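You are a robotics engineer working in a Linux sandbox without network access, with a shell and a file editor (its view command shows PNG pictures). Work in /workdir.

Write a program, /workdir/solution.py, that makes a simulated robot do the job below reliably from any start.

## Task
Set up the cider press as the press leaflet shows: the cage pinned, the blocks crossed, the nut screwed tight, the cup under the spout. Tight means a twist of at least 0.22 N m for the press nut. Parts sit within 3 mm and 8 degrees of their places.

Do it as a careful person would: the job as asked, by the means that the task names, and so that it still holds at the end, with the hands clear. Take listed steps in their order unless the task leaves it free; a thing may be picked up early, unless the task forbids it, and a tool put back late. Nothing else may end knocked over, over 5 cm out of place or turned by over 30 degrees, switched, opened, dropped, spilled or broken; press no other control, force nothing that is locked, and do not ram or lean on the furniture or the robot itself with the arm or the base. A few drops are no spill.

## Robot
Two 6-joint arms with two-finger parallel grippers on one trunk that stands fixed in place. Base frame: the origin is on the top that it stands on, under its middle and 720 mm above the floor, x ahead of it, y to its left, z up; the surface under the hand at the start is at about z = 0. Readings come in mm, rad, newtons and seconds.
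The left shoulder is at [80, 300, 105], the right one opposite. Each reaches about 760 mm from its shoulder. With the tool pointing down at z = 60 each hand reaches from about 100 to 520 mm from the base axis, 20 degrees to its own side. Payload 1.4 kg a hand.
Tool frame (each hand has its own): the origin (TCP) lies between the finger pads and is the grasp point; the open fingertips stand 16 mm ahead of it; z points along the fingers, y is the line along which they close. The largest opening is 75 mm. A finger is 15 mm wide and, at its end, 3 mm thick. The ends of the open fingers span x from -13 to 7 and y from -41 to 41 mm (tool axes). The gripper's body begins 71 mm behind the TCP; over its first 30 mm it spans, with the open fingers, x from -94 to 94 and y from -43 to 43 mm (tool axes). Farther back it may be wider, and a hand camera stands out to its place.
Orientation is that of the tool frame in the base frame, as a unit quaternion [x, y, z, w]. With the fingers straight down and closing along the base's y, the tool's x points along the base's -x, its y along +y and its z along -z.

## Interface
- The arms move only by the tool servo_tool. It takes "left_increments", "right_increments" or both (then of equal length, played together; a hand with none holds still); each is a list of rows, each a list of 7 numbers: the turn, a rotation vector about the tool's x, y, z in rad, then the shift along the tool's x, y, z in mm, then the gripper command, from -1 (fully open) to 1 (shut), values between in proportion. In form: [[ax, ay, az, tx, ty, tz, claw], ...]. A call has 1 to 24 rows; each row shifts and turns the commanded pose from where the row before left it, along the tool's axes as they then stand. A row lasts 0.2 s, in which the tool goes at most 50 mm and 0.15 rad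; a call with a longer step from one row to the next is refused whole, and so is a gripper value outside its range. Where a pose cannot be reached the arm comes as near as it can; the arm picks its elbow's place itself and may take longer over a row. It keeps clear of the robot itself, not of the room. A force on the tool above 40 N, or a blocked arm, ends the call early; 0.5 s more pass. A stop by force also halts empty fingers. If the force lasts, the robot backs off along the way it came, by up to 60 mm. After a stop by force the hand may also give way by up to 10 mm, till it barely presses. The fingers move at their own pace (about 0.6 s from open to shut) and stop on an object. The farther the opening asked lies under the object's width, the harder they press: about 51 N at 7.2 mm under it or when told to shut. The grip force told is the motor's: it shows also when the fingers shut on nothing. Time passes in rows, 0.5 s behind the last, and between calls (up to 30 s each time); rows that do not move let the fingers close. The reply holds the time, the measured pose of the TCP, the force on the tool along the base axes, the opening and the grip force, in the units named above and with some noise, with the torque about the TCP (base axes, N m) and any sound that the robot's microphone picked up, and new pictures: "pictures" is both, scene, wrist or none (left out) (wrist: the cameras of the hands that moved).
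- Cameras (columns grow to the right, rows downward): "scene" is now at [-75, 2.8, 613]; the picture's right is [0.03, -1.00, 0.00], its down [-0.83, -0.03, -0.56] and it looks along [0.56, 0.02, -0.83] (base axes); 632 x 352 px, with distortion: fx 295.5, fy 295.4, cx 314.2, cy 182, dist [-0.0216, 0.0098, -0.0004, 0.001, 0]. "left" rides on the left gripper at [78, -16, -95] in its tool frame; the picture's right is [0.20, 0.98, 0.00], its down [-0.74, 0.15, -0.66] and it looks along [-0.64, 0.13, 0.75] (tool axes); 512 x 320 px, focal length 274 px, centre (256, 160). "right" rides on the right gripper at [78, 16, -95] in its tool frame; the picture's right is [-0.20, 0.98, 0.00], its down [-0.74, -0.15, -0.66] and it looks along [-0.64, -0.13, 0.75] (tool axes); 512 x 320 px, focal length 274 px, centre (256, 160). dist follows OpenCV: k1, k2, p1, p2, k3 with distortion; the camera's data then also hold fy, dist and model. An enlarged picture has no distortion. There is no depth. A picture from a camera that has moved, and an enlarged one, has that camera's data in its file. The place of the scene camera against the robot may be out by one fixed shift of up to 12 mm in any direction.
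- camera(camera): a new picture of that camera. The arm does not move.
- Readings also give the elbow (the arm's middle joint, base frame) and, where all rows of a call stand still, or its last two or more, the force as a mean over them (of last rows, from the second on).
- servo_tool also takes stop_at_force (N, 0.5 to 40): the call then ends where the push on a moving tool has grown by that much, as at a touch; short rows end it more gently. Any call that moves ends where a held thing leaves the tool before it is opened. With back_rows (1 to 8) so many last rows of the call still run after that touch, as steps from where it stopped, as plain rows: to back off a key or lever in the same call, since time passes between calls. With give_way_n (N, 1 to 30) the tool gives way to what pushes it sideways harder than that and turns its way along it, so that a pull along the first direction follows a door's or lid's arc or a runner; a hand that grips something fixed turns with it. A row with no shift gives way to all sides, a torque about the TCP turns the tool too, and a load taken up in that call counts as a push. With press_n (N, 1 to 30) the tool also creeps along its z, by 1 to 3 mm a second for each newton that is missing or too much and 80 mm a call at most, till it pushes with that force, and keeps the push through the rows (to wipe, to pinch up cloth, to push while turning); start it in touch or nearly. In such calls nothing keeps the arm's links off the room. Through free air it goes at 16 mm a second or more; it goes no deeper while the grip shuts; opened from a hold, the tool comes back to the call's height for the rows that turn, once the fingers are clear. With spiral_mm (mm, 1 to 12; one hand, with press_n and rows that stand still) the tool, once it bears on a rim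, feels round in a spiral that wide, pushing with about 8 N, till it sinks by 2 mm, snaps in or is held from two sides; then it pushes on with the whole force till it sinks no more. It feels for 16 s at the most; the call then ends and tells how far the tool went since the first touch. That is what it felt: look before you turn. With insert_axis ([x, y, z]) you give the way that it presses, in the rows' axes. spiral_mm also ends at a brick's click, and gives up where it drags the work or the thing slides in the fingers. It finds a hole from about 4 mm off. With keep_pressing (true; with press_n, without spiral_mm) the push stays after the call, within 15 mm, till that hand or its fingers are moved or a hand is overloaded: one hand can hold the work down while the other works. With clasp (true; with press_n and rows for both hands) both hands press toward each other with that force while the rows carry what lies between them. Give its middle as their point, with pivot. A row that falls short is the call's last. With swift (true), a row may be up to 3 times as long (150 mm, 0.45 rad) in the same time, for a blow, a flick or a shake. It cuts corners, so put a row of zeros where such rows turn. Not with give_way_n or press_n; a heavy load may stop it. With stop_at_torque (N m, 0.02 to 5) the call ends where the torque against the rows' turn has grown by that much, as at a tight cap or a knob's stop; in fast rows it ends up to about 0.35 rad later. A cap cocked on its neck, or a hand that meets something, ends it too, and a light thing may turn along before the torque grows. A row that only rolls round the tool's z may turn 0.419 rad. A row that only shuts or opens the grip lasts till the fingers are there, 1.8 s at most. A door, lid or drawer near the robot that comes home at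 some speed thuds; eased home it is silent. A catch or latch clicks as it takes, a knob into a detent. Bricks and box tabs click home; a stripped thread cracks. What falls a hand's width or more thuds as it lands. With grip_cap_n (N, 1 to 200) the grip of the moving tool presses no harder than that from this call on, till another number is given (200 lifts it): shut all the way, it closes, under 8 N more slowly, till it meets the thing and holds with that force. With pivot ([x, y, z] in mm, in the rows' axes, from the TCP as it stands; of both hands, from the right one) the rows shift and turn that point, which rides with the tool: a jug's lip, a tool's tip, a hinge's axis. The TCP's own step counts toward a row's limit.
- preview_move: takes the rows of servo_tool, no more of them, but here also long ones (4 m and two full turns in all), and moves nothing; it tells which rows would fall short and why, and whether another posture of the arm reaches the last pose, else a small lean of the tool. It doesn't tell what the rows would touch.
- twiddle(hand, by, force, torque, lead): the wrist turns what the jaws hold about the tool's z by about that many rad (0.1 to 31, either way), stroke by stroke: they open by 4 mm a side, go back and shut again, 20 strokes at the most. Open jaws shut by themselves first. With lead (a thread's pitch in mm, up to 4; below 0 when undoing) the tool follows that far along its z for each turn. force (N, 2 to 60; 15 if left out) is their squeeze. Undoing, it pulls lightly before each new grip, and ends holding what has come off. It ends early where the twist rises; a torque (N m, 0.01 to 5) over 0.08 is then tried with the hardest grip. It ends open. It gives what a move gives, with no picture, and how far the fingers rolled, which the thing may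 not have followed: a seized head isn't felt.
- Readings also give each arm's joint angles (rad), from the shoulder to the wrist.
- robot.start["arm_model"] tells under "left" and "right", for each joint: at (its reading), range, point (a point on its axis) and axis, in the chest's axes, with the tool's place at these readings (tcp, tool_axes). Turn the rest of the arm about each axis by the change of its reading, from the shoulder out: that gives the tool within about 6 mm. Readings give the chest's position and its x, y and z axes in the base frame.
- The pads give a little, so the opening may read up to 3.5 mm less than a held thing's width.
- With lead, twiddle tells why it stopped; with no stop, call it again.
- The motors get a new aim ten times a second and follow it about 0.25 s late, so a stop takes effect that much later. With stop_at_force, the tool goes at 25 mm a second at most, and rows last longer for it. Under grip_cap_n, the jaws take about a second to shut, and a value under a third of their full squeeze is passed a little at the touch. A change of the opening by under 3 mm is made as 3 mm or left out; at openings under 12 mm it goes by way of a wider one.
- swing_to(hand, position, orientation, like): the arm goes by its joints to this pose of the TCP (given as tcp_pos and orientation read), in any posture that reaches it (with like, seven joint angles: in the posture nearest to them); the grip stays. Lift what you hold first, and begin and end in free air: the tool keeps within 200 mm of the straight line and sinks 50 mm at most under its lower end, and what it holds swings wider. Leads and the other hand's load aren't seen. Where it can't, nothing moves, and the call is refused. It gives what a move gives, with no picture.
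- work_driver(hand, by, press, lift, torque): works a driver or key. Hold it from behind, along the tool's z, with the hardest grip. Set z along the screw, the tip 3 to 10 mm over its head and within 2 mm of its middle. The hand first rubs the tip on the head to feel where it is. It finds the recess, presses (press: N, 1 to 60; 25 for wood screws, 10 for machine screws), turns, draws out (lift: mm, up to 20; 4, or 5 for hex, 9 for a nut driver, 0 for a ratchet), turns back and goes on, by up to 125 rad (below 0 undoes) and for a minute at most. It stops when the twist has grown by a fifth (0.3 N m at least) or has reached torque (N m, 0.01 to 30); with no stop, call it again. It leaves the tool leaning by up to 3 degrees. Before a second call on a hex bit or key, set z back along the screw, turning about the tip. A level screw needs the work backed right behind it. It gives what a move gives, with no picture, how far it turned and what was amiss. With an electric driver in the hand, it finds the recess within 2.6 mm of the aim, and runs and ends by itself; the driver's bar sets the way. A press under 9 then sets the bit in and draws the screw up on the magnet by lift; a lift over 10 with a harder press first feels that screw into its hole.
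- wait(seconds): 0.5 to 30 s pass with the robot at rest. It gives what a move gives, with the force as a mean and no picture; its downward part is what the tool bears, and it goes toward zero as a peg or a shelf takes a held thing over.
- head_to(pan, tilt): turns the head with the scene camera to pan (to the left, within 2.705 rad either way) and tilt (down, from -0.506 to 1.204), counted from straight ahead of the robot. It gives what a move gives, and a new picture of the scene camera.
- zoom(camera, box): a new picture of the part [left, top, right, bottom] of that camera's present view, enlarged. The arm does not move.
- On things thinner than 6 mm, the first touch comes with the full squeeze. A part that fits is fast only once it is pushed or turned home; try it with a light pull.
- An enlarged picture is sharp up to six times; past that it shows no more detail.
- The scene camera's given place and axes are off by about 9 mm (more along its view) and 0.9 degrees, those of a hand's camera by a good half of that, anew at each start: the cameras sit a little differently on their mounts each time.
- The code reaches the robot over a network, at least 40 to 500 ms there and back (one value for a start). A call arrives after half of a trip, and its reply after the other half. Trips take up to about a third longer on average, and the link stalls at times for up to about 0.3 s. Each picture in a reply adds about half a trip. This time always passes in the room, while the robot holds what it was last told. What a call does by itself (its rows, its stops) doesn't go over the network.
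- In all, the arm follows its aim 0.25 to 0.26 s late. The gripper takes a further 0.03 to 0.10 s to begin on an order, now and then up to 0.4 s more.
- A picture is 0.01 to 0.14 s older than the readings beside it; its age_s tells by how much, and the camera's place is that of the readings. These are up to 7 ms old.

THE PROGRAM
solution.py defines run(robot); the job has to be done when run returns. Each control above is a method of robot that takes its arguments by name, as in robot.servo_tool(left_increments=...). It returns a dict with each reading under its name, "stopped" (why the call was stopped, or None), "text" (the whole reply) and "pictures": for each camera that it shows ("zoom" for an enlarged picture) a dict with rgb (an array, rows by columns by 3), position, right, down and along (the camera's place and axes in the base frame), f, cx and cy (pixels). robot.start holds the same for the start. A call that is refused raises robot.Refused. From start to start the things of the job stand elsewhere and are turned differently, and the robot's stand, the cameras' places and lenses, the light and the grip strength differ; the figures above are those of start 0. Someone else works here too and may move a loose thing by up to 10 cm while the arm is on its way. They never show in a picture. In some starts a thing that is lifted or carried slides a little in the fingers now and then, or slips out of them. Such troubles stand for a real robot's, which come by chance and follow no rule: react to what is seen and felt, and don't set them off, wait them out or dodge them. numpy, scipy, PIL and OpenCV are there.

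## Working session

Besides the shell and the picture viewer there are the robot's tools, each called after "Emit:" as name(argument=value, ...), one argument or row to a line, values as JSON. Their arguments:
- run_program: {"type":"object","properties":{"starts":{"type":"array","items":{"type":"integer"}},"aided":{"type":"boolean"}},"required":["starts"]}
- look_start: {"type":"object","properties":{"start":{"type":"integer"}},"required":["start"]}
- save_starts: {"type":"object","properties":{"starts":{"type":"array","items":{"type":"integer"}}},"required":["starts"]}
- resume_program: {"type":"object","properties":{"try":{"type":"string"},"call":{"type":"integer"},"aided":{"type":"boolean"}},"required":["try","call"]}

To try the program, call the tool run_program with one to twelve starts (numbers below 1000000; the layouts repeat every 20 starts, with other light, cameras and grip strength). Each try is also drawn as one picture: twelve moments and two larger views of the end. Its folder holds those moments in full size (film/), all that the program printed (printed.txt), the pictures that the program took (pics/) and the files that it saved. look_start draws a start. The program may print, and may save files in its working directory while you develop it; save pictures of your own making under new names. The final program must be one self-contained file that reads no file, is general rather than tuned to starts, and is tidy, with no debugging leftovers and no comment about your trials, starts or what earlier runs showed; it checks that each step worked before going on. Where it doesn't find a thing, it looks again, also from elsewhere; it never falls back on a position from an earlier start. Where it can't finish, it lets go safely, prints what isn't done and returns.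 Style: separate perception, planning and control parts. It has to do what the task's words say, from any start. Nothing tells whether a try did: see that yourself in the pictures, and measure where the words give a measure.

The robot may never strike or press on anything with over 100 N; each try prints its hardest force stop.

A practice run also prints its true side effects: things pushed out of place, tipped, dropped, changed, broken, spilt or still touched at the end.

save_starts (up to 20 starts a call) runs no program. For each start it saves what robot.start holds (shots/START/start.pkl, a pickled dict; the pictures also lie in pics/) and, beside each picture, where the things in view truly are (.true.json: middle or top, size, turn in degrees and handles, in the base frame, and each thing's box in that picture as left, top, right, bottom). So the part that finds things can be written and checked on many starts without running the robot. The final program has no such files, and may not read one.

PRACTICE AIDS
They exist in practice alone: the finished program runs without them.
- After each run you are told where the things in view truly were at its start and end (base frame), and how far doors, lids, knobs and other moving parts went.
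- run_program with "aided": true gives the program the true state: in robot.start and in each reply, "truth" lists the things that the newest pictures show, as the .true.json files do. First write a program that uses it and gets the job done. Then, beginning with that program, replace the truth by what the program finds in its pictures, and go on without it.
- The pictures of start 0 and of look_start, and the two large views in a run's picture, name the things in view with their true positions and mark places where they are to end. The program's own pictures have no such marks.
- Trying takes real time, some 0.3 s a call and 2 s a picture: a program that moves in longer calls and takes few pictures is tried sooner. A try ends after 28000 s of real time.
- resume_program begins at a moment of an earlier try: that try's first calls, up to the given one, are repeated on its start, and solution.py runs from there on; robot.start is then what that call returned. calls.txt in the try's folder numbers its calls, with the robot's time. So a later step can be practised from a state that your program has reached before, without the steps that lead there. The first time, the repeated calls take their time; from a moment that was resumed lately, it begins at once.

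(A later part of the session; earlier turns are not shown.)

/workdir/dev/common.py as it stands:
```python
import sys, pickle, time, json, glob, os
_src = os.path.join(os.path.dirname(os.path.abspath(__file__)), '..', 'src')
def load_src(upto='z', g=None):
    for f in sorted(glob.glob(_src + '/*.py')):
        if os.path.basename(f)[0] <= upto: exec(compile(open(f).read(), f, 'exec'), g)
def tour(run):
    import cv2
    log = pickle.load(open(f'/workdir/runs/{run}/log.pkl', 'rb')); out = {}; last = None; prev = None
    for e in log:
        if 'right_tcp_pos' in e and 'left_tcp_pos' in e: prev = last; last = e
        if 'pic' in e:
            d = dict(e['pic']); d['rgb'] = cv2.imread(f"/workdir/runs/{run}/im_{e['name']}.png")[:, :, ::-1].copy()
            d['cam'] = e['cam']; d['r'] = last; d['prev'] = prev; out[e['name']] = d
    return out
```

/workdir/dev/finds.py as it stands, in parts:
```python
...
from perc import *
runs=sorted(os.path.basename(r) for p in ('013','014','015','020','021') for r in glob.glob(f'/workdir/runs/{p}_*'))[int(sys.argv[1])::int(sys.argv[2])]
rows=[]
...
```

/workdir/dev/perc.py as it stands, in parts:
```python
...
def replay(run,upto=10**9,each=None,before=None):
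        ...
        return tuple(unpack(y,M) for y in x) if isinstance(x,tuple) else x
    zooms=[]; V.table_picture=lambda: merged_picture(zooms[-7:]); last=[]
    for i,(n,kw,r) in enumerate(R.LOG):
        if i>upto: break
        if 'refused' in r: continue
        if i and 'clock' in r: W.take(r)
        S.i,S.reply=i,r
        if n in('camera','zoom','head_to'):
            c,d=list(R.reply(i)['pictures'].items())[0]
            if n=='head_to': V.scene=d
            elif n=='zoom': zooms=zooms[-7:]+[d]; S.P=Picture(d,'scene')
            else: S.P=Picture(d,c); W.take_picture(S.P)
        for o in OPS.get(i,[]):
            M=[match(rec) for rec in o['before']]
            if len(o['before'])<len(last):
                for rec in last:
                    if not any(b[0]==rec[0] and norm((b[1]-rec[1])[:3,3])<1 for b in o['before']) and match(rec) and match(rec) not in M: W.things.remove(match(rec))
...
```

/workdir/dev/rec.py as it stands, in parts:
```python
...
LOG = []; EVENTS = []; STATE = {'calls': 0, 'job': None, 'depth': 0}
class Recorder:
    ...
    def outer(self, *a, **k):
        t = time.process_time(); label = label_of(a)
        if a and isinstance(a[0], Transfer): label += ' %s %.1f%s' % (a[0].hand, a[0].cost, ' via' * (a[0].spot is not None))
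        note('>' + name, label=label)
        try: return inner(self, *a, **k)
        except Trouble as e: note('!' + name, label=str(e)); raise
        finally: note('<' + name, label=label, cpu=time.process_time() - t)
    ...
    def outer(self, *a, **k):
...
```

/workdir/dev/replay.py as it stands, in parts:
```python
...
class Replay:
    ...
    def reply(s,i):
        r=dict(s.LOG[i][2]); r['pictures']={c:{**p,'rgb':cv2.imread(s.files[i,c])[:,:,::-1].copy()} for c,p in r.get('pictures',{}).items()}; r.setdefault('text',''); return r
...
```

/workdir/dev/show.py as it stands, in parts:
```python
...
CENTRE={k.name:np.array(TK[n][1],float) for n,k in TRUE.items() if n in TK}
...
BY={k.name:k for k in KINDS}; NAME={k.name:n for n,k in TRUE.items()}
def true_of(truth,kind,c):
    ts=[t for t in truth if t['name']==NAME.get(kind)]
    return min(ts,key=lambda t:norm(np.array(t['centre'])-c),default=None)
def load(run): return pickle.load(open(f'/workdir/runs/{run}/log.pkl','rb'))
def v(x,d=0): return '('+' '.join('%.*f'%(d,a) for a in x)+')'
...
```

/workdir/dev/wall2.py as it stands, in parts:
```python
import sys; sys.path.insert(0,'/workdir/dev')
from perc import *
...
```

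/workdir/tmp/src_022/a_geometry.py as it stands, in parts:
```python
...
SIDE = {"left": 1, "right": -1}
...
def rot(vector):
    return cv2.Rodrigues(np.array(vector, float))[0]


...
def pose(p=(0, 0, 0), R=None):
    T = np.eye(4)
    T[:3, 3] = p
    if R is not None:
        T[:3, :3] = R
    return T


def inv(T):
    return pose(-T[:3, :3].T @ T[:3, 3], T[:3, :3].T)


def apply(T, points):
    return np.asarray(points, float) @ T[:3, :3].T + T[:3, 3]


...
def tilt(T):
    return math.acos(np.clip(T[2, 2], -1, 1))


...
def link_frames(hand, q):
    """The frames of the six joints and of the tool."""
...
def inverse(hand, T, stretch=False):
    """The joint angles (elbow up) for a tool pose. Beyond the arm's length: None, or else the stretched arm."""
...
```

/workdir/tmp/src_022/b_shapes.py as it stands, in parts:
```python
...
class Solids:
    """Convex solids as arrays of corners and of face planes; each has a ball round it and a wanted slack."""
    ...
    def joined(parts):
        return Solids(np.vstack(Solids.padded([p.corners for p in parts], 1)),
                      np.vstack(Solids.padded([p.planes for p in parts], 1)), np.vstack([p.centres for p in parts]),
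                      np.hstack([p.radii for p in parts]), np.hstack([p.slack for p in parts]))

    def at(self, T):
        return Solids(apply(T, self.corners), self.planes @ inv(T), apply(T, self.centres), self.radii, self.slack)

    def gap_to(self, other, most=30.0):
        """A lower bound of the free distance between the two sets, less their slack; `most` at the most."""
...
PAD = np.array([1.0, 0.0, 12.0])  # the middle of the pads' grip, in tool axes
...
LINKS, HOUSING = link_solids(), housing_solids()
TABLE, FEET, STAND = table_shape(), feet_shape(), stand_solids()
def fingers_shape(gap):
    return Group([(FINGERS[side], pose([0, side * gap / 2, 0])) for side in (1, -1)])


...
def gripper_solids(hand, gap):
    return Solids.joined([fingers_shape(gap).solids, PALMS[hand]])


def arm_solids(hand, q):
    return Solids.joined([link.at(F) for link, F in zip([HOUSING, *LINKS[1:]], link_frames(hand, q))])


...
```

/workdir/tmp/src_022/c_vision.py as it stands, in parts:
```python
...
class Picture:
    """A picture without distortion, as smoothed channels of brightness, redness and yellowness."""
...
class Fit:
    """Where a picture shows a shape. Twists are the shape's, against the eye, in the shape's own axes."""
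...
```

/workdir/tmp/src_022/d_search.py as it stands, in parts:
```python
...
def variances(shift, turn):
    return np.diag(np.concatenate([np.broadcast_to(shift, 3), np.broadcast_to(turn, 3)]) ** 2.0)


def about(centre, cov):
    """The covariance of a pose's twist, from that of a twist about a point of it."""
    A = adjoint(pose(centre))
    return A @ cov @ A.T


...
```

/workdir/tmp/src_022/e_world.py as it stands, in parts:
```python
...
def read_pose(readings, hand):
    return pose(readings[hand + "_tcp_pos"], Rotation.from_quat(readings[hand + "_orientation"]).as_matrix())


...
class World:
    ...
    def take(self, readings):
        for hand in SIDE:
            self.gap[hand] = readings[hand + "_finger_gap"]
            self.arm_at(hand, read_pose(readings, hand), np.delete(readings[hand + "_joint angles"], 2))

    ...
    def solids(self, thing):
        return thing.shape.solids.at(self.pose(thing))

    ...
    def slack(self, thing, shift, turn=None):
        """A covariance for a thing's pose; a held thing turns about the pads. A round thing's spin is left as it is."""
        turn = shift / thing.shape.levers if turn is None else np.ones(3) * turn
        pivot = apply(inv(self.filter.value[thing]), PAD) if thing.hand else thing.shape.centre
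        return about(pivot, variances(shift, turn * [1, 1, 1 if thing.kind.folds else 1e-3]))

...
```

```bash
cd /workdir/dev; export OMP_NUM_THREADS=1 OPENBLAS_NUM_THREADS=1; cat > pivot.py <<'EOF'
"""pivot.py PART N: would a tilt leeway for hemmed loads find true pivots, and no false ones?"""
import sys,glob; sys.path.insert(0,'/workdir/dev')
from perc import *
runs=sorted(os.path.basename(r) for p in ('020','021','022') for r in glob.glob(f'/workdir/runs/{p}_*'))[int(sys.argv[1])::int(sys.argv[2])]
rows=[]
for run in runs:
    R=Replay(run)
    for e in R.EV:
        if e.get('op')!='observe' or len(e['args'])<2: continue
        i=e['call']; held=[k for k,r in enumerate(e['before']) if r[2]]
        if not held or len(e['before'])!=len(e['after']): continue
        k=held[0]; n,T,hand=e['after'][k][:3]; kind=BY[n]
        oth=Solids.joined([BY[r[0]].shape.solids.at(r[1]) for j,r in enumerate(e['after']) if j!=k and not r[3]]+[STAND])
        if kind.shape.solids.at(T).gap_to(oth,8)>=6: continue
        tr=true_of(R.LOG[i][2].get('truth',[]),n,apply(T,CENTRE[n]))
        if not tr: continue
        cam,d=list(R.reply(i)['pictures'].items())[0]; cam='scene' if cam=='zoom' else cam
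        if cam=='scene': continue
        P=Picture(d,cam); tool=e['tools'][hand]; gap=next(R.LOG[j][2][hand+'_finger_gap'] for j in range(i,0,-1) if hand+'_finger_gap' in R.LOG[j][2])
        bl=[(fingers_shape(gap).solids.at(tool),1.5),(oth,-0.3)]; piv=apply(inv(T)@tool,PAD); ax=(inv(T)@tool)[:3,1]
        c0=about(piv,variances(0.7,0.012)); f0=Fit(kind.shape,T,P,e['eye'],c0,bl)
        c1=np.zeros((6,6)); c1[3:,3:]=np.outer(ax,ax)
        fs=[Fit(kind.shape,T@pose(piv)@pose(R=rot(ax*a))@pose(-piv),P,e['eye'],c0+about(piv,c1*0.05**2),bl) for a in (-0.3,-0.15,0.15,0.3)] if f0.match<0.7 or tr['tilt']>5 else [f0]
        f1=max(fs,key=lambda f:f.match)
        rows.append((run,i,n,f0.match,f1.match,np.degrees(tilt(T)),np.degrees(tilt(f1.pose)),tr['tilt'],len(f0.samples),len(f1.samples)))
pickle.dump(rows,open(f'/workdir/tmp/pivot{sys.argv[1]}.pkl','wb'))
EOF
time (python3 pivot.py 0 2 & python3 pivot.py 1 2; wait); python3 - <<'EOF'
import pickle,collections
rows=[r for k in (0,1) for r in pickle.load(open(f'/workdir/tmp/pivot{k}.pkl','rb'))]
print(len(rows),collections.Counter(r[2] for r in rows))
for r in rows:
    if (r[4]>r[3]+0.08 and r[4]>0.5) or abs(r[7]-r[5])>4.5: print('%s %d %s m %.2f>%.2f tilt %.0f>%.0f true %d n %d %d'%r)
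EOF
```

```text
1910 Counter({'block': 414, 'lid': 348, 'pin': 281, 'low-eyed half': 211, 'high-eyed half': 174, 'washer': 153, 'plate': 132, 'cup': 101, 'nut': 96})
020_start98 315 block m 0.73>0.75 tilt 0>1 true 90 n 113 80
020_start98 341 block m 0.73>0.64 tilt 0>8 true 89 n 54 57
020_start98 345 block m 0.77>0.68 tilt 0>24 true 90 n 42 26
021_start78 327 block m 0.75>0.75 tilt 1>1 true 91 n 107 107
021_start78 351 block m 0.72>0.62 tilt 0>9 true 89 n 45 46
021_start78 355 block m 0.68>0.62 tilt 0>8 true 89 n 39 41
021_start88 337 lid m 0.52>0.63 tilt 0>15 true 0 n 69 32
021_start88 341 lid m 0.62>0.75 tilt 0>24 true 0 n 39 22
021_start91 247 lid m 0.47>0.69 tilt 0>13 true 0 n 48 13
021_start91 438 block m 0.74>0.74 tilt 0>4 true 89 n 91 88
021_start93 338 lid m 0.54>0.38 tilt 5>5 true 0 n 21 45
021_start93 341 lid m 0.43>0.67 tilt 1>13 true 5 n 46 55
021_start93 345 lid m 0.62>0.64 tilt 0>14 true 5 n 20 49
021_start93 648 washer m 0.77>0.77 tilt 0>0 true 5 n 58 58
021_start93 652 washer m 0.74>0.74 tilt 0>0 true 5 n 52 52
021_start93 655 washer m 0.70>0.70 tilt 0>0 true 5 n 51 51
021_start93 659 washer m 0.70>0.70 tilt 0>1 true 5 n 51 51
021_start96 407 block m 0.54>0.61 tilt 1>13 true 91 n 99 89
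021_start96 412 block m 0.51>0.61 tilt 0>13 true 91 n 99 88
022_start62 733 washer m 0.75>0.70 tilt 0>9 true 7 n 60 90
022_start62 737 washer m 0.72>0.77 tilt 0>8 true 8 n 54 78
022_start62 742 washer m 0.76>0.77 tilt 1>4 true 8 n 53 54
022_start62 746 washer m 0.81>0.81 tilt 1>1 true 8 n 50 50
022_start62 749 washer m 0.80>0.80 tilt 0>1 true 7 n 50 50
022_start62 753 washer m 0.78>0.78 tilt 0>0 true 7 n 51 48
022_start85 458 block m 0.85>0.84 tilt 1>3 true 90 n 114 113
022_start85 466 block m 0.75>0.76 tilt 0>4 true 90 n 113 115
022_start85 472 block m 0.74>0.75 tilt 0>4 true 91 n 114 113
022_start85 476 block m 0.74>0.74 tilt 0>8 true 91 n 114 112
020_start84 287 lid m 0.40>0.54 tilt 0>17 true 0 n 68 52
020_start99 528 washer m 0.74>0.73 tilt 1>0 true 6 n 57 57
020_start99 532 washer m 0.70>0.70 tilt 0>0 true 6 n 50 50
020_start99 535 washer m 0.69>0.68 tilt 0>7 true 7 n 49 41
020_start99 540 washer m 0.70>0.69 tilt 1>1 true 7 n 48 48
021_start99 552 washer m 0.74>0.79 tilt 1>1 true 7 n 56 56
021_start99 556 washer m 0.70>0.73 tilt 0>8 true 7 n 51 79
021_start99 559 washer m 0.61>0.74 tilt 0>9 true 7 n 50 72
021_start99 567 washer m 0.60>0.79 tilt 0>7 true 7 n 50 70
022_start24 289 lid m 0.36>0.58 tilt 0>11 true 0 n 45 20
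022_start88 269 lid m 0.44>0.80 tilt 0>11 true 11 n 308 294
022_start88 274 lid m 0.41>0.82 tilt 1>20 true 20 n 306 290
022_start88 277 lid m 0.41>0.69 tilt 1>21 true 20 n 306 286
022_start88 689 block m 0.79>0.79 tilt 1>2 true 90 n 128 127
022_start88 693 block m 0.80>0.81 tilt 1>1 true 89 n 129 130
real	0m40.403s
user	1m17.561s
sys	0m1.174s
```

```bash
cd /workdir/dev; export OMP_NUM_THREADS=1 OPENBLAS_NUM_THREADS=1; python3 - <<'EOF'
s=open('pivot.py').read()
a=s.index("        fs=[Fit("); b=s.index("        f1=max")
s=s[:a]+"        fs=[Fit(kind.shape,T,P,e['eye'],c0+about(piv,variances(0.5,0.2*np.array([1,1,1 if kind.folds else 1e-3]))),bl)] if f0.match<0.7 else [f0]\n"+s[b:]
open('pivot.py','w').write(s)
EOF
(python3 pivot.py 0 2 & python3 pivot.py 1 2; wait); python3 - <<'EOF'
import pickle,collections
rows=[r for k in (0,1) for r in pickle.load(open(f'/workdir/tmp/pivot{k}.pkl','rb'))]
for r in rows:
    if (r[4]>r[3]+0.06 and r[4]>0.5) or r[0]=='022_start88' and r[2]=='lid' and r[7]>4: print('%s %d %s m %.2f>%.2f tilt %.0f>%.0f true %d n %d %d'%r)
EOF
python3 show.py 022_start85 | grep -n washer | cut -c1-300
```

```text
020_start85 498 block m 0.69>0.76 tilt 0>5 true 1 n 95 105
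021_start78 300 lid m 0.59>0.65 tilt 0>6 true 0 n 35 35
021_start85 483 block m 0.68>0.75 tilt 0>2 true 1 n 105 94
021_start88 337 lid m 0.52>0.69 tilt 0>12 true 0 n 69 43
021_start88 341 lid m 0.62>0.69 tilt 0>13 true 0 n 39 33
021_start91 247 lid m 0.47>0.53 tilt 0>36 true 0 n 48 58
021_start93 337 lid m 0.36>0.53 tilt 0>14 true 0 n 48 11
021_start93 341 lid m 0.43>0.67 tilt 1>13 true 5 n 46 56
021_start93 345 lid m 0.62>0.69 tilt 0>15 true 5 n 20 50
021_start96 157 pin m 0.58>0.65 tilt 0>8 true 1 n 85 77
021_start96 407 block m 0.54>0.60 tilt 1>11 true 91 n 99 85
021_start96 412 block m 0.51>0.64 tilt 0>8 true 91 n 99 126
022_start19 415 block m 0.65>0.74 tilt 0>6 true 1 n 105 108
022_start62 129 high-eyed half m 0.60>0.66 tilt 1>1 true 1 n 177 185
022_start69 164 pin m 0.63>0.71 tilt 0>17 true 1 n 59 61
020_start86 277 lid m 0.63>0.80 tilt 0>3 true 0 n 29 21
020_start97 352 lid m 0.64>0.79 tilt 0>8 true 0 n 29 34
021_start90 415 block m 0.64>0.72 tilt 0>7 true 2 n 97 92
021_start92 270 lid m 0.64>0.71 tilt 0>13 true 1 n 69 80
021_start99 567 washer m 0.60>0.80 tilt 0>8 true 7 n 50 70
022_start24 284 lid m 0.47>0.61 tilt 0>32 true 0 n 77 91
022_start88 269 lid m 0.44>0.80 tilt 0>11 true 11 n 308 293
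022_start88 274 lid m 0.41>0.59 tilt 1>23 true 20 n 306 293
022_start88 277 lid m 0.41>0.47 tilt 1>22 true 20 n 306 292
022_start88 288 lid m 0.77>0.77 tilt 16>16 true 17 n 320 320
022_start88 541 block m 0.67>0.73 tilt 0>4 true 1 n 35 42
14:558>do washer 558>take washer right 1.5 565!take fingers did not get to washer 565>recover 
15:576>do washer 576>take washer right 1.6 585!take fingers did not get to washer 585>recover  596>look_again washer 596>look_for washer
16:603>do washer 603>take washer right 1.7 610!take fingers did not get to washer 610>recover 
17:621>do washer 621>take washer left 3.3 via 631>lower  645>take washer right 1.6 658>lower 
```

```bash
cd /workdir/dev; export OMP_NUM_THREADS=1 OPENBLAS_NUM_THREADS=1; python3 show.py 022_start85 559 565 | cut -c1-200;  python3 show.py 022_start85 604 610 | cut -c1-200; python3 - <<'EOF'
from show import *
np.set_printoptions(precision=2)
for run in ('022_start85','022_start65'):
  LOG,EV=load(run)
  for e in EV:
    if e['tag']=='!take' and 'washer' in e['label']:
        i=e['call']; r=LOG[i][2]; print(run,i,np.round(r['right_joint angles'],2),r['stopped'],v(r['right_tcp_pos']),v(read_pose(r,'right')[:3,2],2),v(r['right_elbow']))
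EOF
```

```text
559 t676 r n21 d754.1 (176.3 248.1 92.7) F(-2 -11 -2) g50.5 
560 camera wash (-1.8 0.8 1.0)
561 t678 r n6 d45.8 (173.3 271.9 53.2) F(0 -1 1) g50.5 
562 camera wash (-1.9 0.8 0.9)
563 t679 r n2 d2.9 (173.4 277.0 54.6) F(3 11 2) g50.5 
564 t680 r n1 d2.4 (172.7 275.2 52.7) F(-1 -3 -1) g50.5 
565 t681 r n7 d21.4 (172.7 275.3 52.8) F(-0 -2 -1) g50.5 stop_at_f=18.0 
 565!take fingers did not get to washer
 565>recover 
 565>withdraw left
 565>withdraw right

604 t724 r n20 d577.4 (189.9 94.6 101.6) F(-1 -9 -3) g74.9 
605 camera wash (-1.8 0.8 1.1)
606 t726 r n9 d143.9 (186.7 246.9 84.9) F(2 8 3) g50.5 
607 camera wash (-1.8 0.8 1.1)
608 t728 r n6 d41.0 (175.6 271.4 53.9) F(-1 -4 0) g50.5 
609 camera wash (-2.0 0.7 1.1)
610 t730 r n8 d23.1 (175.2 274.3 40.3) F(-1 1 1) g50.5 stop_at_f=18.0 
 610!take fingers did not get to washer
 610>recover 
 610>withdraw left
 610>withdraw right

022_start85 565 [ 1.35  0.87  0.    0.98  0.64  1.44 -0.17] None (173 275 53) (0.00 0.62 -0.78) (108 -84 276)
022_start85 585 [1.38 0.86 0.   0.98 0.63 1.61 0.07] None (172 275 56) (0.15 0.60 -0.78) (101 -85 278)
022_start85 610 [ 1.3   0.81  0.    1.18  0.44  1.21 -0.4 ] None (175 274 40) (-0.17 0.69 -0.70) (116 -97 288)
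022_start65 574 [1.38 0.84 0.   1.   0.62 1.6  0.04] None (172 275 57) (0.15 0.61 -0.78) (101 -86 280)
022_start65 595 [ 1.34  0.77  0.    1.26  0.34  1.4  -0.18] None (175 274 37) (-0.01 0.70 -0.71) (107 -102 294)
022_start65 621 [ 1.3   0.82  0.    1.15  0.46  1.2  -0.41] None (174 276 41) (-0.18 0.68 -0.71) (116 -95 286)
```

```bash
cd /workdir/dev; export OMP_NUM_THREADS=1 OPENBLAS_NUM_THREADS=1; cat > cross.py <<'EOF'
from show import *
import glob
def pick(S,k): return Solids(S.corners[k],S.planes[k],S.centres[k],S.radii[k],0*S.slack[k])
def gaps(r,h):
    o='left' if h=='right' else 'right'
    q=inverse(h,read_pose(r,h)); qo=inverse(o,read_pose(r,o))
    if q is None or qo is None: return None
    G=gripper_solids(h,round(r[h+'_finger_gap'])).at(read_pose(r,h)); G=pick(G,slice(None)); A=pick(arm_solids(h,q),slice(1,None))
    H=pick(LINKS[0].at(link_frames(o,qo)[0]),slice(None)); O=pick(arm_solids(o,qo),slice(1,None))
    return [G.gap_to(H,150),A.gap_to(H,150),min(G.gap_to(O,150),A.gap_to(O,150)),G.gap_to(pick(STAND,slice(0,4)),150),A.gap_to(pick(STAND,slice(4,6)),150),G.gap_to(pick(STAND,slice(4,6)),150)]
rows=[]
for f in sorted(glob.glob('/workdir/runs/0[12][0-5]_*/log.pkl')):
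    run=f.split('/')[-2]
    if run[:3] not in('014','015','020','021','022'): continue
    LOG,EV=load(run); bad={e['call'] for e in EV if e['tag'][0]=='!'}
    for i,(n,kw,r) in enumerate(LOG):
        for h in SIDE:
            if h+'_increments' in kw and 'refused' not in r and r[h+'_tcp_pos'][1]*SIDE[h]<-60 and r[h+'_tcp_pos'][0]<270 and r[h+'_tcp_pos'][2]<70:
                g=gaps(r,h)
                if g and (kw.get('grip_cap_n') or i in bad): rows.append((run,i,h[0],v(r[h+'_tcp_pos']),v(g),'BAD' if i in bad else '',min(g)))
for r in sorted(rows,key=lambda r:r[-1])[:26]: print(*r[:-1])
EOF
python3 cross.py
```

```text
022_start65 621 r (174 276 41) (-2 57 16 32 72 150) BAD
022_start85 585 r (172 275 56) (-2 36 31 28 58 80) BAD
022_start65 574 r (172 275 57) (-2 38 30 28 58 84) BAD
022_start85 610 r (175 274 40) (0 58 19 32 73 150) BAD
022_start88 763 r (166 275 46) (16 66 4 51 81 132) 
022_start85 565 r (173 275 53) (5 35 35 30 64 115) BAD
022_start65 595 r (175 274 37) (7 38 36 24 67 114) BAD
020_start86 650 r (128 173 44) (13 62 25 37 72 82) 
015_start68 564 r (164 279 42) (19 80 15 48 87 138) 
021_start92 520 r (235 302 26) (40 39 61 19 60 123) 
015_start43 390 r (193 66 31) (150 149 150 117 81 20) 
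014_start46 703 r (75 135 42) (69 47 59 30 55 39) 
015_start1 629 r (164 79 21) (109 124 121 76 83 31) 
021_start92 694 r (190 143 39) (68 32 44 51 57 77) 
014_start46 670 r (74 134 44) (70 41 50 37 54 49) 
020_start94 571 r (214 312 37) (39 49 72 50 65 109) 
022_start34 565 r (214 311 38) (39 51 73 50 67 110) 
022_start88 941 r (139 126 48) (76 69 88 54 73 39) 
015_start28 784 r (139 126 44) (76 69 88 54 73 41) 
015_start68 757 r (140 126 42) (80 76 98 47 73 66) 
020_start80 463 r (134 111 20) (90 99 102 73 83 47) 
014_start60 445 r (132 111 20) (91 99 103 76 83 49) 
014_start56 616 r (128 135 29) (51 81 78 61 76 62) 
015_start56 487 r (132 135 29) (52 80 79 62 75 68) 
022_start61 566 r (163 81 20) (113 127 125 90 85 55) 
021_start96 521 r (132 135 29) (55 85 73 56 78 57) 
```

```bash
cd /workdir; ls; wc -l src/*.py; diff -rq src tmp/src_022; cat build.py
```

```text
build.py
dev
old
pics
runs
shots
solution.py
src
start0
tmp
   185 src/a_geometry.py
   461 src/b_shapes.py
   254 src/c_vision.py
   189 src/d_search.py
   295 src/e_world.py
   276 src/f_watch.py
   596 src/g_plan.py
   160 src/h_control.py
   307 src/i_skills.py
   316 src/j_job.py
  3039 total
"""build.py [addon.py ...]: joins src/*.py (and, for practice, add-ons) into solution.py"""
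import glob, sys
text = "".join(open(f).read() for f in sorted(glob.glob("/workdir/src/*.py")))
for f in sys.argv[1:]:
    text += "\n\n" + open(f).read()
compile(text, "solution.py", "exec")
open("/workdir/solution.py", "w").write(text)
print(len(text.splitlines()), "lines")
```

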